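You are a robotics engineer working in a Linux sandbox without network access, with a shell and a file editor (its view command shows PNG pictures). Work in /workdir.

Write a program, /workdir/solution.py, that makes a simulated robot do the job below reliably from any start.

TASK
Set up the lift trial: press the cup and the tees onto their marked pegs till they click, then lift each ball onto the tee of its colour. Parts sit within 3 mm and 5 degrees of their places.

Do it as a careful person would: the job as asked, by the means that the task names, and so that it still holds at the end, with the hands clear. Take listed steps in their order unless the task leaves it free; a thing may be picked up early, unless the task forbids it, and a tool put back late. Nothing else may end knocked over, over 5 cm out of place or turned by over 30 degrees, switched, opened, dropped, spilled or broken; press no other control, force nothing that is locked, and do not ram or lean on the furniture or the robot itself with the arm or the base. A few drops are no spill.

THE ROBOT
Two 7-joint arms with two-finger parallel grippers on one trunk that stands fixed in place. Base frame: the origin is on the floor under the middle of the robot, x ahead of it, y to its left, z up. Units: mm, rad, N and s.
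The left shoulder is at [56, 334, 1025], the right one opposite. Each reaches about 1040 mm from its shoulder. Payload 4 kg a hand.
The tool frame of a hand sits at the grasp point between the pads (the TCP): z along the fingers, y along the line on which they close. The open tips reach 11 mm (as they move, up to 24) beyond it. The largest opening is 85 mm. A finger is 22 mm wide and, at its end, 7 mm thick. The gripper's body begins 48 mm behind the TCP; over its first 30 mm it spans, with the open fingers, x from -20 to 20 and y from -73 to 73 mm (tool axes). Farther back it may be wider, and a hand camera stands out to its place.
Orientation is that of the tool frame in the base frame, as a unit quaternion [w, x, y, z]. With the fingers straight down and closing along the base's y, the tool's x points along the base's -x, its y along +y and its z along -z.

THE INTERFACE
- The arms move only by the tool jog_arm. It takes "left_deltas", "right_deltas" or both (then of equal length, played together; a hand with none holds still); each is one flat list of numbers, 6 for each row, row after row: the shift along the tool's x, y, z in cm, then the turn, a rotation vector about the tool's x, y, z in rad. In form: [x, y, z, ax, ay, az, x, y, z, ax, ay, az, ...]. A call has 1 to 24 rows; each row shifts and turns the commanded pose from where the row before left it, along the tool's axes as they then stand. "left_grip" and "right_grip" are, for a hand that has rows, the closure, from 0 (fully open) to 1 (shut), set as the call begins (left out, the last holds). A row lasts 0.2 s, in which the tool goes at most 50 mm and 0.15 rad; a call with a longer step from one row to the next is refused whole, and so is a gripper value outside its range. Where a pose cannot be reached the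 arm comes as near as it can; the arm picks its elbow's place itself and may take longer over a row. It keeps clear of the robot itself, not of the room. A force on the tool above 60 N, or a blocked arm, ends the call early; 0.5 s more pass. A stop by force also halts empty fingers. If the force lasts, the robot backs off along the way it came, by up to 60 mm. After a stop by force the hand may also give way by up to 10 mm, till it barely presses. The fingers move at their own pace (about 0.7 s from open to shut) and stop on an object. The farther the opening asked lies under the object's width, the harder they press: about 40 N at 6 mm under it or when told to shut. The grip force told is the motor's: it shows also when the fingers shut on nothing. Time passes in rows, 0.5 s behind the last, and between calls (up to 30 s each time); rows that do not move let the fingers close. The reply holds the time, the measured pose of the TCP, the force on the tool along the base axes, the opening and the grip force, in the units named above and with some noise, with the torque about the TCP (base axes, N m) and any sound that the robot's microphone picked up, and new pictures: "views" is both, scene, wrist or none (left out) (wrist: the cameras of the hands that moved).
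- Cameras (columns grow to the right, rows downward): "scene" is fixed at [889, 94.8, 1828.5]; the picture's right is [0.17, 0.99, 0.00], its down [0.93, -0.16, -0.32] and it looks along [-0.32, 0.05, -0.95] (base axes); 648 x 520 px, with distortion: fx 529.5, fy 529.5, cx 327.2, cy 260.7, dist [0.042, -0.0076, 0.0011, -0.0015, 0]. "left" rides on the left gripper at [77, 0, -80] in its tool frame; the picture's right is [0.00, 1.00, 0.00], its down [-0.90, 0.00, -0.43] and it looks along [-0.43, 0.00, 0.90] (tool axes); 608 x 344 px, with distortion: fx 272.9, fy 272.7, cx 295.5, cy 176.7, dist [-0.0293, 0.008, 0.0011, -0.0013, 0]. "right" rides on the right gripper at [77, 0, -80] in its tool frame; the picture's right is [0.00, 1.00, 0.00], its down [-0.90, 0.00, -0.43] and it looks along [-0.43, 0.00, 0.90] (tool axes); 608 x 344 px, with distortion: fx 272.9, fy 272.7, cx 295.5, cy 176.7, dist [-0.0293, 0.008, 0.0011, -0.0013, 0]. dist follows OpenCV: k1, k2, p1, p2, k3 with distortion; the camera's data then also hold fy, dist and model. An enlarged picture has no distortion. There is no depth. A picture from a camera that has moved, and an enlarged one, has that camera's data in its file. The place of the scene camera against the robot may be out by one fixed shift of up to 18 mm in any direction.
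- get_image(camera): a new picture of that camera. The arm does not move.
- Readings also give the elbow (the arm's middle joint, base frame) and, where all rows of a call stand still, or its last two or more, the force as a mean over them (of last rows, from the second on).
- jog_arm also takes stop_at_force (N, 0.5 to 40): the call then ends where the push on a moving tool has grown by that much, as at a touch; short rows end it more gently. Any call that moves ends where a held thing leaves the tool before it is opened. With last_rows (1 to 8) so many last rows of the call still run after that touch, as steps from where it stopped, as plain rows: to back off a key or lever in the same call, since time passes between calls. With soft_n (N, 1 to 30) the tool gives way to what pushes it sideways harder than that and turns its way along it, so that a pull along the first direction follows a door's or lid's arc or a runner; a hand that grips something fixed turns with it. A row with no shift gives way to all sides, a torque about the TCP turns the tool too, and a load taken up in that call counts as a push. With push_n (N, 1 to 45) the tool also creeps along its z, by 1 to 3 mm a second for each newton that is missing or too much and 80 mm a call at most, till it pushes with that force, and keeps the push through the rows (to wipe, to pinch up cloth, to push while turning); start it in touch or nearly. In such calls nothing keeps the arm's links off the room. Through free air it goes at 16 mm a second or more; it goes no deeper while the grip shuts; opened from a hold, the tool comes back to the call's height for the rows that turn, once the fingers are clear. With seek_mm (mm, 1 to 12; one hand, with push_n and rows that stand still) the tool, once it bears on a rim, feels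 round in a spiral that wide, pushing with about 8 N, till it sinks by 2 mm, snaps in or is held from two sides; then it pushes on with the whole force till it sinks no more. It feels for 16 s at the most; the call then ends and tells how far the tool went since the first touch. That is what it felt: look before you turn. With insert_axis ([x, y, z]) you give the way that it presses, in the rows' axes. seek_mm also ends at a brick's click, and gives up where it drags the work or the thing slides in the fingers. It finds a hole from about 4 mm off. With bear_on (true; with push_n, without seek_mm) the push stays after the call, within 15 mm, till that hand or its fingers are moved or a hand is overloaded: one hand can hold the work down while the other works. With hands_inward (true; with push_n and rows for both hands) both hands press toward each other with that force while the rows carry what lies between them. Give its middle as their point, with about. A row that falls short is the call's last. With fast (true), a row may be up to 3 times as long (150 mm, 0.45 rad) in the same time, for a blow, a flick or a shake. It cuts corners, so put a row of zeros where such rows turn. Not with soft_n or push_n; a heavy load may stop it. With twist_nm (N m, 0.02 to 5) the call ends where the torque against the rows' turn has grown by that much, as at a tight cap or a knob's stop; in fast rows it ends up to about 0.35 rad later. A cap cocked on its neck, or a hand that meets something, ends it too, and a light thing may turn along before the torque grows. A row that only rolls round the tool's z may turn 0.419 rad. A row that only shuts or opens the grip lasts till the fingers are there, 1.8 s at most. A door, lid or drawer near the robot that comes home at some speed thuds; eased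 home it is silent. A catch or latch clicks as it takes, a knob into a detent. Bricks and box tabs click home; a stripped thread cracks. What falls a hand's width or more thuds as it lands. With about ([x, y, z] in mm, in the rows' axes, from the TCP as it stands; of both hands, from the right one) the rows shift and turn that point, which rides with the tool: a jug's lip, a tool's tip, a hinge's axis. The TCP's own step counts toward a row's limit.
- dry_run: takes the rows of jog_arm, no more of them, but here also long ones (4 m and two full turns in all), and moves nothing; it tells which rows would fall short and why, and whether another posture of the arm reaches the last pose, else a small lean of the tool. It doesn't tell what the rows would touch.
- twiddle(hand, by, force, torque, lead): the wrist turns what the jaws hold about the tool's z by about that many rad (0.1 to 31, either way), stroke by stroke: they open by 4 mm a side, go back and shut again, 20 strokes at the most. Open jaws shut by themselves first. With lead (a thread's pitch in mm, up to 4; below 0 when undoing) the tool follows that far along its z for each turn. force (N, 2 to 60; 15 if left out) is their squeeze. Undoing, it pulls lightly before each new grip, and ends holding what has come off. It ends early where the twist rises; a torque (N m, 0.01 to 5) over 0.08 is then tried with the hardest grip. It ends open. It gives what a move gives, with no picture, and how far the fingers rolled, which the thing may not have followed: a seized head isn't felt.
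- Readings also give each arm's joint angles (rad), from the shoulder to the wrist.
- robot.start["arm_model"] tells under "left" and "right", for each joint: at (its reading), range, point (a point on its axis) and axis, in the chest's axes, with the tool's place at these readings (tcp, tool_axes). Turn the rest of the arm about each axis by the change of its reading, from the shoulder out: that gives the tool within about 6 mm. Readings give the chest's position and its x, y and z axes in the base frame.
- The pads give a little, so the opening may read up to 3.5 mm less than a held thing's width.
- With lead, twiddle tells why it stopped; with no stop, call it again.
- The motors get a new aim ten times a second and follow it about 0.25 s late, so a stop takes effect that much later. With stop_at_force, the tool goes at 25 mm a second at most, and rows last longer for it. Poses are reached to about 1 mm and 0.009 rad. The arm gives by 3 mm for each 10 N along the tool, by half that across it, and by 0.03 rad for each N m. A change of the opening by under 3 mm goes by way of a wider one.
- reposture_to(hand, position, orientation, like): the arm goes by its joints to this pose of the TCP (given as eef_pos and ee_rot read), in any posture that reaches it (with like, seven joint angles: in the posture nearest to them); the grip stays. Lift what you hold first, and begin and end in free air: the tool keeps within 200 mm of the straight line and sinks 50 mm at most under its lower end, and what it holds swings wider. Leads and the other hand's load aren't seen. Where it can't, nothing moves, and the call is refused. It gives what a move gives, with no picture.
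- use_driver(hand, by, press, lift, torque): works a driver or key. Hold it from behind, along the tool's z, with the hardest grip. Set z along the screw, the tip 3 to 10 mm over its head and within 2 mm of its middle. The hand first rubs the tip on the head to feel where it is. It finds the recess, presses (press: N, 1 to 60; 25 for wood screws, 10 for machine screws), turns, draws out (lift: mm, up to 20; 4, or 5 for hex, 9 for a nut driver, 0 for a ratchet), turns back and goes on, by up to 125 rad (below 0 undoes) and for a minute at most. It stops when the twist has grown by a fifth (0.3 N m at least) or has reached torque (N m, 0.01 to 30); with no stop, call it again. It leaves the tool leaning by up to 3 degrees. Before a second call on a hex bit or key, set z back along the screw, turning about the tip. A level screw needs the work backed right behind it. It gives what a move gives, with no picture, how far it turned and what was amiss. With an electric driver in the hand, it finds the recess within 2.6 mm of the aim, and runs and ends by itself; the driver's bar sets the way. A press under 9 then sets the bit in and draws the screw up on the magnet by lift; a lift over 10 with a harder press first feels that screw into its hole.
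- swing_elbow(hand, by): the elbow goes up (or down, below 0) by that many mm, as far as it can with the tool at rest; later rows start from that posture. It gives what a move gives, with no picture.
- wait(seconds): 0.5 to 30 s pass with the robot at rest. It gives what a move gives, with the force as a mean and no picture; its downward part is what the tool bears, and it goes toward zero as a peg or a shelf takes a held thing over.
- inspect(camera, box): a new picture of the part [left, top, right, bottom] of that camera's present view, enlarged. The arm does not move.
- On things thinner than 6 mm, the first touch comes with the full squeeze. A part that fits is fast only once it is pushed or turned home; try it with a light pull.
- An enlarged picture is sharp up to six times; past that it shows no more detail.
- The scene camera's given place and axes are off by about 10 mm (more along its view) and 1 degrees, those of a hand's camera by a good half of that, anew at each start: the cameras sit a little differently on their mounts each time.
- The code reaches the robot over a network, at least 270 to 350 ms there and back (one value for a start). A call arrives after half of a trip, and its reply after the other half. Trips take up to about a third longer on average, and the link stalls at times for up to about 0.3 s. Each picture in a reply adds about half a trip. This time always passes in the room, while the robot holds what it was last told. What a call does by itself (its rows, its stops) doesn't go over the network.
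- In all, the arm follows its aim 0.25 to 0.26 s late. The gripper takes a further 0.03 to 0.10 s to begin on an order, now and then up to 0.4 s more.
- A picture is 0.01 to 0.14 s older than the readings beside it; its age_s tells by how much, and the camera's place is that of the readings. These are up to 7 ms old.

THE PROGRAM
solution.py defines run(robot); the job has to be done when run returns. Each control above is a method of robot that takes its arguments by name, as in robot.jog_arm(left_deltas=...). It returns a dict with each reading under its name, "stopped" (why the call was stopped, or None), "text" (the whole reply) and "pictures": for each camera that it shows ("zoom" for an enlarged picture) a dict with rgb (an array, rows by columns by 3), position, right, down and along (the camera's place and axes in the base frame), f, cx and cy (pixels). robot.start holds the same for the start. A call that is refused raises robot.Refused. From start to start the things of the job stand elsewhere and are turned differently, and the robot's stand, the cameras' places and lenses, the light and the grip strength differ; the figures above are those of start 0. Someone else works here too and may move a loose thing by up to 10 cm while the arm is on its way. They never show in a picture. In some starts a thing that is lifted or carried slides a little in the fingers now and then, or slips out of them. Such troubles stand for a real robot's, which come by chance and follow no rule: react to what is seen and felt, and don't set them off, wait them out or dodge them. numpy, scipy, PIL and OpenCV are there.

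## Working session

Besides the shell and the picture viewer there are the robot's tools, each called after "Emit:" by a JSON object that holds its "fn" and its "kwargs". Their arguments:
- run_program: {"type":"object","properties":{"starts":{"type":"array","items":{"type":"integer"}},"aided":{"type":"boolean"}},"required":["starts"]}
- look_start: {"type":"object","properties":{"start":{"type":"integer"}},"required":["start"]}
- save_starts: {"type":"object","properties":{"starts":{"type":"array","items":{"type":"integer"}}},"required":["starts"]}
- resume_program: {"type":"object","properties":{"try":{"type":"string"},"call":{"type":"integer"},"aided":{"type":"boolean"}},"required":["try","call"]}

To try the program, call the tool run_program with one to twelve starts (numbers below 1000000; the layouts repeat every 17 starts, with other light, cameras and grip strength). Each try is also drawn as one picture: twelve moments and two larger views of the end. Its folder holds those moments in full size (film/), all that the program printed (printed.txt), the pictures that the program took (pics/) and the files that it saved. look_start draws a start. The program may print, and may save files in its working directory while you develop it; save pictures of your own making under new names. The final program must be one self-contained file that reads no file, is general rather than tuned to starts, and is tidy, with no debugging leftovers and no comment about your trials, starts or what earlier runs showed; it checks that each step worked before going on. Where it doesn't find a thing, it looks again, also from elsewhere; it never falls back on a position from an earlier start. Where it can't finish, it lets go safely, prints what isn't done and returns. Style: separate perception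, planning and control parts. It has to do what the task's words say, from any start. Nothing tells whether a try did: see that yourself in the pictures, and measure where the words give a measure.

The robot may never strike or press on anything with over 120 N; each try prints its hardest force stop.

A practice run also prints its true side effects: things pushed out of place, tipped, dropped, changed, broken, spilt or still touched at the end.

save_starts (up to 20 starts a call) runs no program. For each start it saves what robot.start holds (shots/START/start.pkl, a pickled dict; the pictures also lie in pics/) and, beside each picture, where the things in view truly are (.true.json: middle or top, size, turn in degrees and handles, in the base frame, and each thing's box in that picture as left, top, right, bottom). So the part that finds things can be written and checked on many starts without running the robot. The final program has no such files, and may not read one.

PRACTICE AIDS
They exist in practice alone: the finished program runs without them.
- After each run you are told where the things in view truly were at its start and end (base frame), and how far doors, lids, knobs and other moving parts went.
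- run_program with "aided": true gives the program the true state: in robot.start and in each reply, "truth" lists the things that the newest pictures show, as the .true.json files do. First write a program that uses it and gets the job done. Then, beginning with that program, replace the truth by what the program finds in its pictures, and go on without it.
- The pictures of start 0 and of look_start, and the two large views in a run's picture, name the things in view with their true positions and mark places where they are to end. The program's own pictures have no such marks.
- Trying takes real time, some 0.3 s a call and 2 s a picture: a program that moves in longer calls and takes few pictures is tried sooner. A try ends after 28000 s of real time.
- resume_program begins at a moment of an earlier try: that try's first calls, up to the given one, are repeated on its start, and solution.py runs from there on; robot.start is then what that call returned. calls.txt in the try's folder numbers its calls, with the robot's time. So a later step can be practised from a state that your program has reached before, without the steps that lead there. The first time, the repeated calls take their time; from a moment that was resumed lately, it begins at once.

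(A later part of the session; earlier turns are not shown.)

```bash
cd /workdir && sed -n 860,1240p src/main.py
```

```text
FINGER_WIDTH, FINGERTIP_MARGIN = 22, 2.5
SPARE_OPENING = 13
LEAST_CLEARANCE, AMPLE_CLEARANCE = 1.5, 10


def make_pose(position, heading, tilt):
    return np.array([*position, heading, tilt], float)


def raised(pose, rise):
    return pose + (0, 0, rise, 0, 0)


def tool_axes(pose):
    ahead, tilt = level_direction(pose[3]), math.radians(pose[4])
    return np.column_stack([math.cos(tilt) * ahead + math.sin(tilt) * UP, (ahead[1], -ahead[0], 0),
                            math.sin(tilt) * ahead - math.cos(tilt) * UP])


def finger_reach(opening):
    """How far the fingertips stand beyond the grasp point."""
    return np.interp(opening, (28, 40, 56, 70, 85), (24, 22.5, 20, 16, 11))


def hand_boxes(opening):
    """Boxes round the half of a hand that has y > 0, in tool axes: lower and upper bounds of x, y and z."""
    pad, tip = opening / 2, finger_reach(opening)
    return np.array([(-11, 11, pad, pad + 7, tip - 6, tip),
                     (-11, 11, pad, pad + 14, tip - 37, tip - 6),
                     (-19, 19, pad, pad + 20, tip - 50, tip - 36),
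                     (-14, 14, pad, pad + 34, tip - 60, tip - 42),
                     (-15, 15, pad, pad / 2 + 55, tip - 80, tip - 55),
                     (-20, 20, 0, 71, tip - 104, tip - 72),
                     (-20, 20, 0, 42, -100, -48),
                     (-40, 40, 0, 40, -320, -100),
                     (-59, -35, 0, 22, -121, -81),
                     (35, 98, 0, 18, -125, -79),
                     (30, 82, 0, 52, -180, -135)], float).reshape(-1, 3, 2)


def hand_solids(pose_axes, position, opening):
    corners = [np.array(list(itertools.product(*box))) for box in hand_boxes(opening)]
    return [position + (box * (1, side, 1)) @ pose_axes.T for box in corners for side in (1, -1)]


def within_reach(shoulder, pose):
    """The pose, shifted on its level as far as the arm's length asks."""
    arm = pose[:3] - WRIST_SETBACK * tool_axes(pose)[:, 2] - shoulder
    length = np.clip(norm(arm), *ARM_SPAN)
    wanted = unit(arm[:2]) * math.sqrt(max(length ** 2 - arm[2] ** 2, 0))
    return pose + (*(wanted - arm[:2]), 0, 0, 0)


def in_reach(shoulder, *poses):
    return all(norm(within_reach(shoulder, pose) - pose) < 0.1 for pose in poses)


def between(start, end, step, turn=8.0):
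    """Poses after the start up to the end, at most a step and a turn (degrees) apart."""
    count = math.ceil(max(norm((end - start)[:3]) / step, norm((end - start)[3:]) / turn, 1))
    return [start + (end - start) * (index + 1) / count for index in range(count)]


def crossing(shoulder, start, end, step):
    return [within_reach(shoulder, pose) for pose in between(start, end, step)]


def high_route(shoulder, start, end, table):
    """Up, across above everything, and down."""
    ends = [within_reach(shoulder, raised(pose, max(table + TRAVEL_HEIGHT - pose[2], 0))) for pose in (start, end)]
    return [ends[0], *crossing(shoulder, *ends, 42), end]


def viewpoint(shoulder, target, turn, tilt, table):
    """A pose at travel height whose camera looks at the target, turned that far from the arm's line."""
    pose = make_pose(target, heading_of(target - shoulder) + turn, tilt)
    place, sight = tool_axes(pose) @ CAMERA_PLACE, tool_axes(pose) @ CAMERA_SIGHT
    pose[:3] += sight * (table + TRAVEL_HEIGHT + place[2] - target[2]) / sight[2] - place
    return within_reach(shoulder, pose)


def lean_along(axis, heading):
    """How many degrees an axis leans from upright toward a heading."""
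    return math.degrees(math.atan2(axis @ level_direction(heading), axis[2]))


class Grasp(NamedTuple):
    """A way to take a thing: one of its grips, the height that the fingertips stay above, and the hand's attitude."""

    level: float
    width: float
    floor: float
    heading: float
    tilt: float

    def point(self, thing):
        return thing.origin + self.level * thing.axis

    def pose(self, thing):
        """The pads on the grip, drawn back as far as the fingertips need."""
        pose, tilt = make_pose(self.point(thing), self.heading, self.tilt), math.radians(self.tilt)
        room = pose[2] - self.floor - FINGER_WIDTH / 2 * abs(math.sin(tilt))
        pose[:3] -= max(6, finger_reach(self.width) - room / math.cos(tilt)) * tool_axes(pose)[:, 2]
        return pose


def release_pose(hold, place, heading, lean=0):
    """The pose that puts the foot of a held thing (given in tool axes) on a place, with that lean."""
    tilt = math.degrees(math.atan2(hold.axis[0], -hold.axis[2])) - lean
    return make_pose(place - hold.moved(tool_axes(make_pose(place, heading, tilt)), 0).foot, heading, tilt)


class Planner:
    """Plans the handling of one thing, held where it has a given width, by one arm among all the other things."""

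    def __init__(self, world, shoulder, thing, width):
        self.world, self.shoulder, self.thing, self.width = world, shoulder, thing, width
        self.obstacles = world.obstacles(thing)

    def clearance(self, pose, hold=None):
        """The gap from the hand, and from its load if given, to the nearest thing; 0 if it meets the table."""
        axes, boxes = tool_axes(pose), hand_boxes(self.width + SPARE_OPENING)
        lowest = pose[2] + np.minimum(*(boxes * axes[2, :, None]).T).sum(axis=0).min()
        points = (self.obstacles - pose[:3]) @ axes
        folded = np.column_stack([points[:, 0], abs(points[:, 1]), points[:, 2]])
        folded = folded[folded[:, 1] < 100, None]
        gaps = norm(folded - np.clip(folded, boxes[..., 0], boxes[..., 1]), axis=2)
        gap = min(gaps.min(initial=AMPLE_CLEARANCE + 2), hold.distance(points).min() if hold else math.inf)
        return gap if lowest > self.world.table + LEAST_CLEARANCE else 0

    def merit(self, pose, hold=None):
        """How good a pose is for coming straight down to it and going straight up; None if it won't do."""
        if not in_reach(self.shoulder, pose, raised(pose, HOVER)):
            return None
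        gap = min(self.clearance(raised(pose, rise), hold) for rise in (0, 20, 45, 75, 115))
        turn = abs(pose[3] - heading_of(pose[:3] - self.shoulder))
        return gap - 0.03 * turn if gap > LEAST_CLEARANCE and turn < 150 else None

    def headings(self, place, most_turn=100):
        return heading_of(place - self.shoulder) + np.arange(-most_turn, most_turn + 1, 10)

    def grasps(self, level):
        """The grasps at one level of the thing that are worth trying. A part that stands on its head is taken
        so that it can be laid down; one that lies against the board may be pinched from above the board's top."""
        thing, world = self.thing, self.world
        height = thing.origin[2] + level * thing.axis[2]
        floor = max(height - self.width / 2, world.table) + FINGERTIP_MARGIN
        if thing.upright and not isinstance(thing, Ball):
            floor = thing.origin[2] + FOOT_HEIGHT + FINGERTIP_MARGIN
        if thing.on_end:
            headings, tilts = self.headings(thing.middle), (15, WORK_TILT, 45) if thing.upright else (-35, 55)
        else:
            headings, tilts = heading_of(thing.axis) + np.arange(-360, 361, 180), range(-40, 41, 10)
        grasps = [Grasp(level, self.width, floor, *attitude) for attitude in itertools.product(headings, tilts)]
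        shallow = world.board.origin[2] + FINGERTIP_MARGIN
        if not thing.on_end and floor < shallow < height + 1:
            grasps += [Grasp(level, self.width, shallow, heading, 0) for heading in headings]
        return grasps

    def rated_grasps(self, level):
        """Merits and grasps, the best first: a deep grasp counts for more, as does one that stands the thing up."""
        thing, rated = self.thing, []
        for grasp in self.grasps(level):
            merit = self.merit(grasp.pose(thing))
            if merit is not None:
                final_tilt = grasp.tilt + lean_along(thing.axis, grasp.heading)
                stands = UPRIGHT_TILTS[0] < final_tilt < UPRIGHT_TILTS[1] and level == thing.grips[0][0]
                merit -= 0.2 * abs(final_tilt - WORK_TILT) if stands else 30 + 0.1 * abs(grasp.tilt - WORK_TILT)
                merit -= 3 * max(7 - (grasp.point(thing)[2] - grasp.floor), 0)
                rated.append((merit, grasp))
        return sorted(rated, reverse=True)

    def releases(self, hold, place, lean=0, on_table=False):
        """Poses for putting the held thing on a place, the best first."""
        rated = []
        for heading in self.headings(place, 140 if lean else 100):
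            pose = release_pose(hold, place, heading, lean)
            merit = self.merit(pose, hold if on_table else None) if -45 < pose[4] < UPRIGHT_TILTS[1] else None
            if merit is not None and (not lean or self.can_be_stood_up(hold.moved(tool_axes(pose), pose[:3]))):
                rated.append((merit, pose))
        return [pose for _, pose in sorted(rated, key=lambda pair: -pair[0])]

    def can_be_stood_up(self, lying):
        bearing = heading_of(lying.middle - self.shoulder)
        heading = bearing + (heading_of(lying.axis) - bearing + 180) % 360 - 180
        grasp = Grasp(*lying.grips[0], lying.foot[2] + FINGERTIP_MARGIN, heading, -WORK_TILT)
        return (self.merit(grasp.pose(lying)) or 0) > 3

    def set_downs(self, hold, near):
        """Poses for putting the held thing on bare table: standing, or else lying so that it can be stood up."""
        lying = math.copysign(90, hold.axis[0])
        for lean, radius in ((0, self.thing.radius + 30), (lying, self.thing.height / 2 + 20)):
            for spot in self.world.free_spots(near, radius)[:30]:
                yield from self.releases(hold, spot + 8 * UP, lean, on_table=True)[:1]

    def is_open(self, route, hold):
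        """Whether the hand and its load pass along a route with room to spare."""
        return all(self.clearance(pose, hold) >= AMPLE_CLEARANCE
                   and hold.moved(tool_axes(pose), pose[:3]).foot[2] > self.world.table + 25 for pose in route)

    def stages(self, release):
        """Offsets from the release, the best first, at which the hand's camera shows both the load and the board."""
        far, near = self.thing.radius + 65, 2.6 * self.thing.radius + 5
        stands = ((far, 0), (far, 35), (far, -35), (near, 0), (near, 35), (near, -35), (far, 70), (far, -70))
        return [make_pose(-back * level_direction(release[3] + swing), 0, 0) for back, swing in stands]

    def low_route(self, hold, start, release, stops):
        """Up, across as low as is clear to one of the stops (offsets from the release), on and down; empty if there
        is no such way. It rather keeps to the table in front of the board, where a falling load would not bounce away."""
        corner = self.world.board.in_front(start[:3], self.thing.radius + 15)[:2]
        for rise in range(25, 260, 15):
            top = raised(start, rise)
            over = raised(release, max(top[2] - release[2], 28))
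            for stop in over + np.array(stops) if self.is_open([top, over], hold) else ():
                to_corner, from_corner = norm(corner - top[:2]), norm(corner - stop[:2])
                straight = top + (stop - top) * to_corner / (to_corner + from_corner + 1)
                for via in np.array([*corner, *straight[2:]]), straight:
                    route = [top, *crossing(self.shoulder, top, via, 20), *crossing(self.shoulder, via, stop, 20)]
                    if self.is_open(between(stop, over, 15) + route[::-1], hold):
                        return route + [over, release]
        return []


def grasp_options(world, arms, working, thing):
    """Pairs of an arm and a grasp for taking a thing, the best first. A standing thing is held at its upper end.
    A grasp from which the arm can reach the goal counts for more, one far over on the other arm's side for less."""
    grips = thing.grips[:1] if thing.upright else thing.grips[-1:] if thing.on_end else thing.grips
    rated = []
    for arm, (level, width) in itertools.product(arms, grips):
        planner = Planner(world, arm.shoulder, thing, width)
        for merit, grasp in planner.rated_grasps(level)[:4]:
            pose = grasp.pose(thing)
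            hold = thing.moved(tool_axes(pose).T, -tool_axes(pose).T @ pose[:3])
            merit += 15 * bool(planner.releases(hold, world.goal(thing))) + 2 * (arm is working)
            merit -= 0.05 * max(-np.sign(arm.shoulder[1]) * pose[1] - 120, 0)
            rated.append((merit, (arm, grasp)))
    return [option for _, option in sorted(rated, key=lambda pair: -pair[0])]


# ======================================================================================
# Control: moving an arm and its gripper, and checking what comes of it
# ======================================================================================

FULL_OPENING = 85
MOST_ROWS = 24
STILL = [0.0] * 6
EASY_POSTURE = [0.0, 0.0, 0.0, 2.0, 0.0, 0.6, 0.0]
EMPTY_STEP, LOADED_STEP = 45, 22  # mm a row
PRESS_FORCE, TOUCH_FORCE, PULL_FORCE, BUMP_FORCE = 25, 2.5, 3, 8


class Setback(Exception):
    """A step did not work out; the job looks again and tries anew."""


class Arm:
    """One arm with its gripper and what that holds."""

    def __init__(self, robot, side):
        self.robot, self.side = robot, side
        model = robot.start["arm_model"][side]
        self.shoulder = np.array(robot.start["chest position"]) + (*model["point"][0][:2], 0)
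        self.roll_sense = -np.sign(np.dot(model["axis"][6], model["tool_axes"][2]))
        self.park_pose = make_pose(self.shoulder + (440, np.sign(self.shoulder[1]) * 100, 0), 0, WORK_TILT)
        self.load = self.hold = None  # the held thing, and a copy of it in tool axes
        self.held_width = None
        self.read(robot.start)

    def read(self, reply):
        self.position = np.array(reply[f"{self.side}_eef_pos"], float)
        self.axes = Rotation.from_quat(np.roll(reply[f"{self.side}_ee_rot"], -1)).as_matrix()
        self.gap = reply[f"{self.side}_finger_gap"]
        self.elbow = np.array(reply[f"{self.side}_elbow"], float)
        joints = reply[f"{self.side}_joint angles"]
        self.wound_up = abs(joints[4]) > math.pi / 2
        about = heading_of(self.position - self.shoulder) + 25 * self.roll_sense * np.sign(joints[6])
        heading = about + (heading_of(self.axes[:, 1]) + 90 - about + 180) % 360 - 180
        self.pose = make_pose(self.position, heading, math.degrees(math.atan2(self.axes[2, 0], -self.axes[2, 2])))

    def solids(self):
        """Convex solids that enclose the hand and the arm's links."""
        joints = self.shoulder, self.elbow, self.position - WRIST_SETBACK * self.axes[:, 2]
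        knob = 72 * np.vstack([circle(axis, 8) for axis in np.eye(3)])
        links = [np.vstack([joints[index] + knob, joints[index + 1] + knob]) for index in (0, 1)]
        return links + hand_solids(self.axes, self.position, self.gap)

    def fingertips(self):
        tips = [(0, side * (self.gap / 2 + 3), finger_reach(self.gap)) for side in (1, -1)]
        return self.position + np.array(tips) @ self.axes.T

    def rows(self, poses):
        """The rows of jog_arm that lead through the poses."""
        rows, position, axes = [], self.position, self.axes
        for pose in poses:
            turn = Rotation.from_matrix(axes.T @ tool_axes(pose)).as_rotvec()
            rows.append([*(axes.T @ (pose[:3] - position) / 10), *turn])
            position, axes = pose[:3], tool_axes(pose)
        return rows

    def deltas(self, rows):
        return {f"{self.side}_deltas": [float(value) for row in rows for value in row]}

    def jog(self, rows, opening=None, **options):
        if opening is not None:
            options[f"{self.side}_grip"] = 1 - opening / FULL_OPENING
        try:
            reply = self.robot.jog_arm(**self.deltas(rows), **options)
        except self.robot.Refused as refusal:
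            raise Setback(f"a move was refused: {refusal}") from refusal
        self.read(reply)
        if self.load:
            self.load.take_place_of(self.hold.moved(self.axes, self.position))
            if self.gap < self.held_width - 7 or "left the tool" in (reply["stopped"] or ""):
                lost, self.load = self.load, None
                lost.lose()
                raise Setback(f"the {lost.name} slipped out of the fingers")
        return reply

    def can_follow(self, route):
        picks = np.unique(np.linspace(0, len(route) - 1, MOST_ROWS).round().astype(int))
        try:
            return "short" not in self.robot.dry_run(**self.deltas(self.rows([route[i] for i in picks])))["text"]
        except self.robot.Refused:
            return False

    def follow(self, route, opening=None, **options):
        """Moves through the poses, with a rest before the last leg."""
        poses = [self.pose]
        for index, pose in enumerate(route):
            last_leg = index and index == len(route) - 1 and norm(pose - poses[-1]) > 1
            poses += poses[-1:] * bool(last_leg) + between(poses[-1], pose, LOADED_STEP if self.load else EMPTY_STEP)
        rows = self.rows(poses[1:])
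        for first in range(0, len(rows), MOST_ROWS):
            stopped = self.jog(rows[first:first + MOST_ROWS], opening, **options)["stopped"]
            if stopped:
                raise Setback(f"the {self.side} hand was stopped: {stopped}")
        if norm(self.position - route[-1][:3]) > 12:
            raise Setback(f"the {self.side} hand fell short")

    def unwind(self):
        """Takes the easy posture, which leaves the joints room both ways, with the hand where it is."""
        orientation = np.roll(Rotation.from_matrix(self.axes).as_quat(), 1)
        with contextlib.suppress(self.robot.Refused):
            self.read(self.robot.reposture_to(hand=self.side, position=self.position.tolist(),
                                              orientation=orientation.tolist(), like=EASY_POSTURE))

    def trim(self, pose, tolerance):
        """Shifts the hand till its grasp point, or the foot of its load, is where the pose would have it."""
        point = self.hold.origin if self.load else np.zeros(3)
        for _ in range(4):
            error = pose[:3] + tool_axes(pose) @ point - self.position - self.axes @ point
            if norm(error) < tolerance:
                break
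            self.jog([[*(self.axes.T @ error / 10), 0, 0, 0], STILL])

    def creep(self, rise, force):
        """Goes slowly up or down; tells whether it met that force on the way."""
        count = min(math.ceil(abs(rise) / 1.5), MOST_ROWS)
        row = [*(self.axes[2] * rise / count / 10), 0, 0, 0]
        return bool(self.jog([row] * count, stop_at_force=force)["stopped"])

    def press(self, seek):
        """Feels for the peg and presses the load down on it; tells whether it clicked."""
        reply = self.jog([STILL] * 4, push_n=PRESS_FORCE, seek_mm=seek, insert_axis=list(map(float, -self.axes[2])))
        return any(sound in str(reply.get("heard")) for sound in ("snap", "click"))

    def note_hold(self):
        self.hold = self.load.moved(self.axes.T, -self.axes.T @ self.position)

    def grip(self, thing, width):
        self.jog([STILL], opening=0)
        if abs(self.gap - width) > 3:
            self.jog([STILL], opening=min(max(self.gap, width) + SPARE_OPENING, FULL_OPENING))
            thing.lose()
            raise Setback(f"the fingers did not close on the {thing.name} as they should")
        self.load, self.held_width = thing, width
        self.note_hold()
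        self.hold = self.hold.squared()

    def release(self):
        """Opens the fingers and lifts them off the thing."""
```

```bash
cd /workdir && sed -n 1240,1620p src/main.py
```

```text
        """Opens the fingers and lifts them off the thing."""
        self.load = None
        self.jog([STILL], opening=self.held_width + SPARE_OPENING)
        self.follow([raised(self.pose, HOVER)])


# ======================================================================================
# The job
# ======================================================================================

# Looks at a place: the hand's turn and tilt, and how far beyond the place its camera aims.
CALIBRATION_LOOKS = ((0, 15, -90), (45, 35, 90), (0, 50, -90), (-45, 35, 90))
SEARCH_LOOKS = ((-25, 25, 0), (25, 40, 0))
REVIEW_LOOKS = ((20, 40, 0), (-10, 55, 0))
SEARCH_PLACES = ((700, 0), (700, -300), (700, 300), (850, 300), (850, 0), (850, -300), (700, -520), (700, 520))
SEEK_WIDTHS = (4, 9)
ROUNDS, ATTEMPTS, DRY_RUNS = 3, 7, 10


class Job:
    """The steps of the task, their checks, and what to do when one fails."""

    def __init__(self, robot):
        self.robot = robot
        self.arms = [Arm(robot, side) for side in ("right", "left")]
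        self.cameras = {name: Camera(name) for name in ("right", "left", "scene")}
        self.world = World()
        self.working = None  # the arm that is not parked
        self.postponed = set()  # things that are left for the next round

    def do(self):
        world = self.world
        self.survey()
        for _ in range(ROUNDS):
            for part in world.parts:
                self.persist(part)
            if all(part.placed for part in world.parts):
                for ball in world.balls:
                    self.persist(ball)
            self.guarded(self.review)
            if not self.undone():
                break

    def undone(self):
        return [thing.name for thing in self.world.things if not thing.placed]

    def persist(self, thing):
        for _ in range(ATTEMPTS):
            if thing.placed or thing in self.postponed:
                break
            self.guarded(self.put_in_place, thing)
        self.world.snags.clear()

    def postpone(self, thing, reason):
        print(f"The {thing.name} is left for later: {reason}.")
        self.postponed.add(thing)

    def guarded(self, step, *arguments):
        """Does a step; after a setback it frees the hand, lets things come to rest and gives None."""
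        try:
            return step(*arguments)
        except Setback as setback:
            print(f"Setback: {setback}.")
            self.free_hand()
            self.robot.wait(seconds=1.5)
            return None

    # Getting about

    def use(self, arm):
        if self.working not in (arm, None):
            self.park(self.working)
        self.working = arm

    def travel(self, arm, pose, opening):
        self.use(arm)
        route = high_route(arm.shoulder, arm.pose, pose, self.world.table)
        if route[0][2] > arm.position[2] + 15:
            arm.follow(route[:1])
        arm.follow(route[1:], opening)

    def park(self, arm):
        self.travel(arm, arm.park_pose, FULL_OPENING)
        arm.unwind()
        self.working = None

    def arm_for(self, place):
        return min(self.arms, key=lambda arm: norm(place - arm.shoulder) - 120 * (arm is self.working))

    def can_go(self, arm, route):
        self.use(arm)
        return bool(route) and arm.can_follow(route)

    # Looking

    def view(self, name):
        solids = [solid for arm in self.arms for solid in arm.solids()]
        return View(self.robot.get_image(camera=name)["pictures"][name], self.cameras[name], solids)

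    def look_at(self, arm, place, looks):
        self.use(arm)
        views = []
        for turn, tilt, beyond in looks:
            target = place + beyond * level_direction(heading_of(place - arm.shoulder))
            pose = viewpoint(arm.shoulder, target, turn, tilt, self.world.table)
            if arm.can_follow(high_route(arm.shoulder, arm.pose, pose, self.world.table)):
                self.travel(arm, pose, FULL_OPENING)
            views.append(self.view(arm.side))
        return views

    def search_places(self, hint):
        places = [np.array([x, y, self.world.table]) for x, y in SEARCH_PLACES]
        return places if hint is None else [hint] + sorted(places, key=lambda place: norm(place - hint))

    def survey(self):
        """Finds the board, corrects the cameras by it, and finds the things of the job."""
        for arm in self.arms:
            self.guarded(self.park, arm)
        board = self.world.spot_board(self.view("scene"))
        if not any(self.guarded(self.calibrate_at, place) for place in self.search_places(board and board.middle)):
            raise Setback("the board was not found")

    def calibrate_at(self, place):
        views = []
        for arm in reversed(self.arms):
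            views += self.look_at(arm, place, CALIBRATION_LOOKS)
            self.park(arm)
        return self.world.calibrate(views, self.view("scene"))

    def hunt(self, body):
        """Looks for a lost body where it was last seen and then all over the table; tells whether it was found."""
        world = self.world
        if self.working:
            self.park(self.working)
        world.update([self.view("scene")])
        for place in self.search_places(body.hint):
            world.update(self.look_at(self.arm_for(place), place, SEARCH_LOOKS) + [self.view("scene")])
            if not body.lost:
                return True
        return False

    def account_for_all(self):
        """Makes sure that nothing is unaccounted for before a hand goes down among the things."""
        if self.world.board.lost and not self.hunt(self.world.board):
            raise Setback("the board was not found again")
        for thing in self.world.things:
            if thing.lost and thing not in self.postponed and not self.hunt(thing):
                self.postpone(thing, "it is nowhere to be seen")

    def review(self):
        """Looks over the work from two sides, and then with the hands out of the way."""
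        world = self.world
        self.postponed.clear()
        views = self.look_at(self.arm_for(world.board.middle), world.board.middle, REVIEW_LOOKS)
        self.park(self.working)
        world.update(views + [self.view("scene")])

    # Handling

    def put_in_place(self, thing):
        if self.working and self.working.wound_up:
            self.park(self.working)
        self.account_for_all()
        if thing.placed or thing.lost:
            return
        if not self.world.goal_is_free(thing):
            self.postpone(thing, "something lies on its place")
            return
        option = self.choose_grasp(thing) or self.choose_after_a_look(thing)
        if not option:
            self.postpone(thing, "there is no way to take it")
            return
        arm, grasp = option
        self.pick(arm, thing, grasp)
        if not self.world.is_at_goal(thing) and not self.carry(arm):
            self.set_down(arm)
        elif isinstance(thing, Ball):
            self.seat_ball(arm)
        else:
            self.click_home(arm)

    def planner(self, arm):
        return Planner(self.world, arm.shoulder, arm.load, arm.held_width)

    def choose_grasp(self, thing):
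        """The best arm and grasp that can be carried out, or None."""
        for arm, grasp in grasp_options(self.world, self.arms, self.working, thing)[:DRY_RUNS]:
            pose = grasp.pose(thing)
            if self.can_go(arm, high_route(arm.shoulder, arm.pose, raised(pose, HOVER), self.world.table) + [pose]):
                return arm, grasp
        return None

    def choose_after_a_look(self, thing):
        self.world.update(self.look_at(self.arm_for(thing.middle), thing.middle, SEARCH_LOOKS))
        self.park(self.working)
        return None if thing.lost else self.choose_grasp(thing)

    def pick(self, arm, thing, grasp):
        """Takes a thing, looking at it from above and again between the fingers."""
        self.travel(arm, raised(grasp.pose(thing), HOVER), grasp.width + SPARE_OPENING)
        grasp = self.check_grasp(arm, thing, grasp, [self.view(arm.side), self.view("scene")], turning=True)
        arm.trim(raised(grasp.pose(thing), HOVER), 1.5)
        try:
            arm.follow([grasp.pose(thing)], stop_at_force=BUMP_FORCE)
        except Setback:
            self.world.snags.append(arm.fingertips())
            raise
        arm.trim(grasp.pose(thing), 1.5)
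        self.check_grasp(arm, thing, grasp, [self.view(arm.side)], turning=False)
        arm.trim(grasp.pose(thing), 1.5)
        arm.grip(thing, grasp.width)

    def check_grasp(self, arm, thing, grasp, views, turning):
        """The grasp, corrected by new pictures; a setback if they show that it no longer holds."""
        world, expected = self.world, copy.copy(thing)
        world.update(views)
        if thing.lost or not world.refine(thing, views[0], turning):
            if not thing.lost:
                thing.lose()
            raise Setback(f"the {thing.name} is not seen where it was")
        if norm(grasp.point(thing) - grasp.point(expected)) > 12 or thing.axis @ expected.axis < 0.95:
            raise Setback(f"the {thing.name} has moved")
        if not thing.on_end:
            grasp = grasp._replace(heading=grasp.heading + (heading_of(thing.axis) - grasp.heading + 90) % 180 - 90)
        if Planner(world, arm.shoulder, thing, grasp.width).clearance(grasp.pose(thing)) < LEAST_CLEARANCE / 2:
            raise Setback(f"something is in the way of the {thing.name}")
        return grasp

    def carry(self, arm):
        """Brings the load just short of its goal and measures both; tells whether there was a way."""
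        planner = self.planner(arm)
        for release in planner.releases(arm.hold, self.world.goal(arm.load))[:DRY_RUNS]:
            route = planner.low_route(arm.hold, arm.pose, release, planner.stages(release))
            if self.can_go(arm, route):
                arm.follow(route[:-2])
                self.measure_for_release(arm)
                return True
        return False

    def measure_for_release(self, arm):
        world, thing = self.world, arm.load
        goal = world.goal(thing)
        views = [self.view(arm.side), self.view("scene")]
        if not world.refine_held(thing, views[0], arm.position, arm.axes):
            raise Setback(f"the {thing.name} does not sit in the fingers as it should")
        arm.note_hold()
        world.update(views, held=thing)
        if not world.board.lost:
            world.fit_board(views[:1])
        if world.board.lost or norm(world.goal(thing) - goal) > 8:
            raise Setback("the board has moved")

    def line_up(self, arm, place, rise, lean=0):
        """Brings the foot of the load exactly that far over a place."""
        pose = raised(release_pose(arm.hold, place, arm.pose[3], lean), rise)
        over = raised(pose, max(arm.position[2] - pose[2], 0))
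        arm.follow([over])
        arm.trim(over, 2.5)
        arm.follow([pose], stop_at_force=BUMP_FORCE)
        arm.trim(pose, 0.8)

    def click_home(self, arm):
        """Presses a part onto its peg. It is home if it is down on the board and has clicked or resists a pull."""
        world, part = self.world, arm.load
        for seek in SEEK_WIDTHS:
            if not world.is_at_goal(part):
                self.line_up(arm, world.goal(part), PEG_HEIGHT + 3)
            clicked = arm.press(seek)
            down = part.origin[2] < world.goal(part)[2] + PEG_HEIGHT / 2
            if down and (clicked or arm.creep(5, PULL_FORCE)):
                part.placed = True
                part.take_place_of(world.at_goal(part))
                arm.release()
                return
            print(f"The {part.name} did not click.")
            arm.follow([raised(arm.pose, world.goal(part)[2] + PEG_HEIGHT + 4 - part.origin[2])], stop_at_force=BUMP_FORCE)
            if seek == SEEK_WIDTHS[-1] or not self.carry(arm):
                break
        raise Setback(f"the {part.name} does not go onto its peg")

    def seat_ball(self, arm):
        """Lowers a ball till its tee bears it, lets go, and looks whether it stays."""
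        world, ball = self.world, arm.load
        self.line_up(arm, world.goal(ball), 6)
        arm.creep(-15, TOUCH_FORCE)
        ball.placed = True
        ball.take_place_of(world.at_goal(ball))
        arm.release()
        world.update([self.view(arm.side)])

    def set_down(self, arm):
        """Puts the load on bare table, to be taken anew."""
        planner = self.planner(arm)
        for release in itertools.islice(planner.set_downs(arm.hold, arm.load.middle), DRY_RUNS):
            route = planner.low_route(arm.hold, arm.pose, release, [np.zeros(5)])
            if self.can_go(arm, route):
                arm.follow(route[:-2] + [raised(release, 15)])
                self.lower_and_release(arm)
                return
        raise Setback(f"there is no free place for the {arm.load.name}")

    def lower_and_release(self, arm):
        thing = arm.load
        while not arm.creep(-30, TOUCH_FORCE) and thing.foot[2] > self.world.table - 10:
            pass
        try:
            arm.release()
        finally:
            thing.lose()

    def free_hand(self):
        """Leaves the working hand empty and above the things, as gently as can be done."""
        arm = self.working
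        for way in (self.set_down, self.lower_and_release):
            if arm and arm.load:
                try:
                    way(arm)
                except Setback as setback:
                    print(f"Setback: {setback}.")
        if arm and arm.position[2] < self.world.table + TRAVEL_HEIGHT - HOVER:
            try:
                arm.follow([within_reach(arm.shoulder, raised(arm.pose, HOVER))])
            except Setback as setback:
                print(f"Setback: {setback}.")


def run(robot):
    job = Job(robot)
    job.guarded(job.do)
    if job.working:
        job.guarded(job.park, job.working)
    undone = job.undone()
    print("Not in place: " + ", ".join(undone) + "." if undone else "The lift trial is set up.")
```

```bash
cd /workdir && cat dev/rp.py dev/trace.py dev/faults.py dev/build.sh dev/tl.sh dev/regress.py dev/ed.py; cat dev/py; ls runs | tail -30
```

```text
import sys,pickle,glob,time; sys.path.insert(0,'/workdir/src'); sys.path.insert(0,'/workdir/dev')
from main import *
import main
from PIL import Image
from draw import draw,one
np.set_printoptions(precision=2,suppress=True,linewidth=200)
class Replay:
    def __init__(s,run):
        s.dir=run if '/' in run else glob.glob(f'/workdir/runs/{run}')[0]; s.T=pickle.load(open(s.dir+'/trace.pkl','rb')); s.cams={n:Camera(n) for n in ('right','left','scene')}
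        s.files={n:sorted((f for f in glob.glob(f'{s.dir}/pics/*_{n}.png') if not f.split('/')[-1].startswith('000')),key=lambda f:int(f.split('/')[-1].split('_')[0])) for n in s.cams}
    def file(s,i):
        v=s.T['views'][i]; k=sum(u['cam']==v['cam'] for u in s.T['views'][:i]); return s.files[v['cam']][k]
    def view(s,i):
        v=s.T['views'][i]; pic=dict(v['pic'],rgb=np.array(Image.open(s.file(i)).convert('RGB')))
        c=s.cams[v['cam']]; c.whites=list(v['whites'][:-1]); x=View(pic,c,v['solids']); x.id=i; return x
    def event(s,n,mounts=True):
        e=s.T['events'][n]; w=World(); B={b.name:b for b in (w.board,*w.discs,*w.things)}
        for k,(o,a,p,h) in e['state'].items(): b=B[k]; b.origin,b.axis,b.placed,b.hint=o,a,p,h
        w.table=e['table']
        if mounts:
            for k,m in e['mounts'].items(): s.cams[k].mount=m.copy()
        def dec(x):
            if isinstance(x,list): return [dec(y) for y in x]
            if isinstance(x,tuple) and len(x)==2 and isinstance(x[0],str): return s.view(x[1]) if x[0]=='view' else B[x[1]] if x[0]=='body' else s.cams[x[1]]
            return x
        s.B=B; s.e=e
        if e['name']=='refine' and isinstance(e['args'][1],list): e['args'][1]=e['args'][1][0]
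        return w,[dec(x) for x in e['args']],{k:dec(x) for k,x in e['kw'].items()}
    def events(s,name): return [i for i,e in enumerate(s.T['events']) if e['name']==name]
def ms(c): return c.mount*[1,1,1,1000,1000,1000]


# ---------------- development add-on (not part of the final program) ----------------
import pickle as _pk, time as _tm, traceback as _tb, builtins as _bi
_T={'calls':[],'views':[],'events':[],'truth':{},'time':0.0}
_out=[]
def _log(*a): _out.append(f"[{len(_T['calls']):3d} t={_T['time']:5.1f}] "+' '.join(str(x) for x in a))
def print(*a): _log('PRINT',*a); _bi.print(f"[{len(_T['calls'])}]",*a)
def _note(r):
    if 'time' in r: _T['time']=r['time']
    tr=r.get('truth')
    if not tr: return
    balls=[t for t in tr if t['name']=='practice ball']
    if len(balls)==5:
        for c,t in zip(TEE_HEIGHTS,balls): _T['truth'][c+' ball']=t
    else:
        for c in TEE_HEIGHTS: _T['truth'].pop(c+' ball',None)
    for t in tr:
        if t['name'].endswith('tee'): _T['truth'][t['name']]=t
        if t['name']=='catch cup': _T['truth']['cup']=t
        if t['name']=='trial board': _T['truth']['board']=t
def _err(b):
    if b.origin is None: return b.name+':?'
    t=_T['truth'].get(b.name)
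    if not t: return f"{b.name}:{np.round(b.middle,1).tolist()}"+('' if b.upright else f" axis {np.round(b.axis,2).tolist()}")
    return f"{b.name}:{np.round(b.middle-t['centre'],1).tolist()}"+('' if b.upright and (t['tilt']<1 or 'ball' in b.name) else f" axis {np.round(b.axis,2).tolist()} true tilt {t['tilt']}")
class _Proxy:
    def __init__(s,r): s._r=r; s.start=r.start; s.Refused=r.Refused; _note(r.start)
    def __getattr__(s,n):
        def f(**k):
            try: r=getattr(s._r,n)(**k)
            except s.Refused as e: _log('REFUSED',n,str(e)[:300]); raise
            _note(r)
            if n!='dry_run' or True: _T['calls'].append((n,k,{a:b for a,b in r.items() if a!='pictures'}))
            std=('time','left_','right_','chest','left joints','right joints')
            ex=[l for l in r['text'].split('\n') if not l.startswith(std)]
            if n=='jog_arm':
                side='left' if 'left_deltas' in k else 'right'
                o={a:(round(b,2) if isinstance(b,float) else b) for a,b in k.items() if not a.endswith(('deltas','axis'))}
                _log('jog',side,len(k[side+'_deltas'])//6,o,r[side+'_eef_pos'],'gap',r[side+'_finger_gap'],'F',r[side+'_wrist_force'],'q',np.round(np.array(r[side+'_joint angles'])[[2,4,5,6]],1).tolist() if len(k[side+'_deltas'])>30 else '',*[e[:110] for e in ex])
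            elif n=='reposture_to': _log(n,k['hand'],r[k['hand']+'_eef_pos'],r[k['hand']+'_joint angles'],*[e[:200] for e in ex])
            elif n=='dry_run' and 'short' in r['text']: _log(n,r['text'][:160])
            elif r.get('heard'): _log(n,'heard',r['heard'])
            return r
        return f
def _state(w): return {b.name:(b.origin,b.axis,b.placed,b.hint) for b in (w.board,*w.discs,*w.things)}
_vi=View.__init__
def _vinit(s,pic,cam,solids):
    _vi(s,pic,cam,solids); s.id=len(_T['views'])
    _T['views'].append(dict(pic={a:b for a,b in pic.items() if a!='rgb'},cam=cam.name,solids=solids,whites=list(cam.whites),truth=dict(_T['truth']),call=len(_T['calls'])))
    _T.setdefault('cams',{})[cam.name]=cam
View.__init__=_vinit
def _wrap(name,report):
    f=getattr(World,name)
    def g(w,*a,**k):
        enc=lambda x: ('view',x.id) if isinstance(x,View) else ('body',x.name) if isinstance(x,Body) else [enc(y) for y in x] if isinstance(x,list) else ('cam',x.name) if isinstance(x,Camera) else None if isinstance(x,Group) else x
        ev=dict(name=name,args=[enc(x) for x in a],kw={p:enc(q) for p,q in k.items()},state=_state(w),table=w.table,mounts={n:c.mount.copy() for n,c in _T['cams'].items()},truth=dict(_T['truth']),call=len(_T['calls']))
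        _T['events'].append(ev); n=len(_T['events'])-1; t0=_tm.process_time()
        r=f(w,*a,**k); _log(f"ev{n} {name} {r} {_tm.process_time()-t0:.1f}s",report(w,ev,*a,**k)); return r
    setattr(World,name,g)
def _changed(w,ev,*a,**k):
    return ' '.join(_err(b) for b in w.things if b.origin is not ev['state'][b.name][0] and not (b.placed and ev['state'][b.name][2]))
def _m(w,bs,vs):
    m=w.match(bs,vs); return 'None' if m is None else f'{m:.2f}'
_wrap('update',lambda w,ev,vs,**k:_changed(w,ev)+' | board '+_m(w,w.marks(),vs)+' | '+' '.join(_m(w,[b],vs) if b.origin is not None else '?' for b in w.things))
_wrap('refine',lambda w,ev,t,v,*a:_err(t)+' match '+_m(w,[t],[v])+f" moved {np.round(t.origin-ev['state'][t.name][0],1).tolist()}")
_wrap('refine_held',lambda w,ev,t,v,gp,ax:_err(t)+' match '+_m(w,[t],[v])+f" moved {np.round(ax.T@(t.origin-ev['state'][t.name][0]),1).tolist()} axis {np.round(t.axis,3).tolist()}")
_wrap('calibrate',lambda w,ev,vs,sv:(f"{_err(w.board)} table {w.table:.1f} match {_m(w,w.discs,vs)} {_m(w,w.discs,[sv])} "+' '.join(f"{n} {np.round(c.mount[:3],1).tolist()}{np.round(c.mount[3:],4).tolist()}" for n,c in _T['cams'].items())) if w.board.origin is not None else '')
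_wrap('fit_board',lambda w,ev,vs,*a,**k:f"moved {np.round(w.board.middle-(ev['state']['board'][0]+150*ev['state']['board'][1]),1).tolist()}")
_pp=Job.put_in_place
def _pp2(j,t): _log('=====',t.name); _pp(j,t)
Job.put_in_place=_pp2
_run=run
def run(robot):
    try: _run(_Proxy(robot))
    except BaseException: _log(_tb.format_exc()); raise
    finally:
        _log('cpu',_tm.process_time()); _T.pop('cams',None)
        open('trace.txt','w').write('\n'.join(_out)+'\n'); _pk.dump(_T,open('trace.pkl','wb'))


# ---------------- development add-on: drops things on purpose to exercise the recovery ----------------
_F={'rng':None,'n':{},'left':None}
P_PART,P_BALL,MOST=0.45,0.0,1
_grip=Arm.grip
def _grip2(s,thing,width):
    _F['left']=None
    _grip(s,thing,width)
    if _F['rng'] is None: _F['rng']=np.random.default_rng(int(abs(np.sum(s.robot.start['left_eef_pos'])*10)+np.sum(s.robot.start['pictures']['scene']['rgb'][::50,::50])))
    rng=_F['rng']
    if _F['n'].get(thing.name,0)<MOST and rng.random()<(P_BALL if isinstance(thing,Ball) else P_PART):
        _F['left']=int(rng.integers(2,20))
    _F['n'][thing.name]=_F['n'].get(thing.name,0)+1
Arm.grip=_grip2
_jog=Arm.jog
def _jog2(s,rows,opening=None,**o):
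    if s.load and _F['left'] is not None and not o:
        k=_F['left']
        if k<=len(rows):
            _F['left']=None
            _jog(s,rows[:k]); _log('DROP',s.load.name,np.round(s.load.foot).tolist())
            _jog(s,[STILL],opening=s.held_width+14)
            _jog(s,[STILL],opening=0)
            raise Setback('drop did not work')
        _F['left']-=len(rows)
    return _jog(s,rows,opening,**o)
Arm.jog=_jog2
#!/bin/bash
cd /workdir; cat src/main.py "$@" > solution.py; python3 -c "import ast;ast.parse(open('solution.py').read())"
#!/bin/bash
# tl.sh run from to : trace lines for calls from..to
awk -v a=$2 -v b=$3 '{s=$0; sub(/^\[ */,"",s); n=s+0; if(n>=a&&n<=b) print}' /workdir/runs/$1/trace.txt | grep -v fit_board | sed -E "s/'(left|right)_grip'/g/; s/'stop_at_force'/saf/; s/ q $//; s/(None )+/- /g" | cut -c1-${4:-230}
"""Replays the perception events of saved runs; reports crashes and things that end far from the truth."""
from rp import *
import traceback
runs=sorted(d for p in sys.argv[2:] for d in glob.glob('/workdir/runs/'+p))[int(sys.argv[1])::2]
for d in runs:
    R=Replay(d); t0=time.process_time(); notes=[]
    first=R.events('update')[0]
    for n,e in enumerate(R.T['events']):
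        if e['name'] not in ('update','refine','refine_held') or n==first or (e['name']=='refine_held' and len(e['args'])!=4): continue
        w,a,k=R.event(n); before={b.name:(b.lost,b.placed) for b in w.things}; old={b.name:b.origin for b in w.things}
        try: r=getattr(w,e['name'])(*a,**k)
        except Exception: notes.append((n,traceback.format_exc()[-300:])); continue
        if r is False: notes.append((n,e['name'],'False'))
        if w.board.lost: notes.append((n,'board lost'))
        for b in w.things:
            t=R.e['truth'].get(b.name)
            if b.lost and not before[b.name][0]: notes.append((n,b.name,'lost'))
            elif not b.lost and b.origin is not old[b.name] and t and not b.placed and norm(b.middle-t['centre'])>5: notes.append((n,b.name,'off',np.round(b.middle-t['centre']).tolist()))
            elif before[b.name][1] and not b.placed: notes.append((n,b.name,'unplaced'))
    print(d.split('/')[-1],round(time.process_time()-t0),notes,flush=True)
def edit(path,*pairs):
    s=open(path).read()
    for a,b in zip(pairs[::2],pairs[1::2]):
        assert s.count(a)==1,(s.count(a),a)
        s=s.replace(a,b)
    open(path,'w').write(s)
#!/bin/bash
PYTHONPATH=/workdir/dev:$PYTHONPATH exec python3 "$@"
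017_start136
017_start137
017_start138
017_start139
017_start140
017_start141
017_start142
017_start143
018_start138
019_start144
019_start145
019_start146
019_start147
019_start148
019_start149
019_start150
019_start151
019_start152
019_start153
019_start154
019_start155
020_start146
020_start150
020_start156
021_start157
021_start158
021_start159
021_start160
021_start161
021_start162
```

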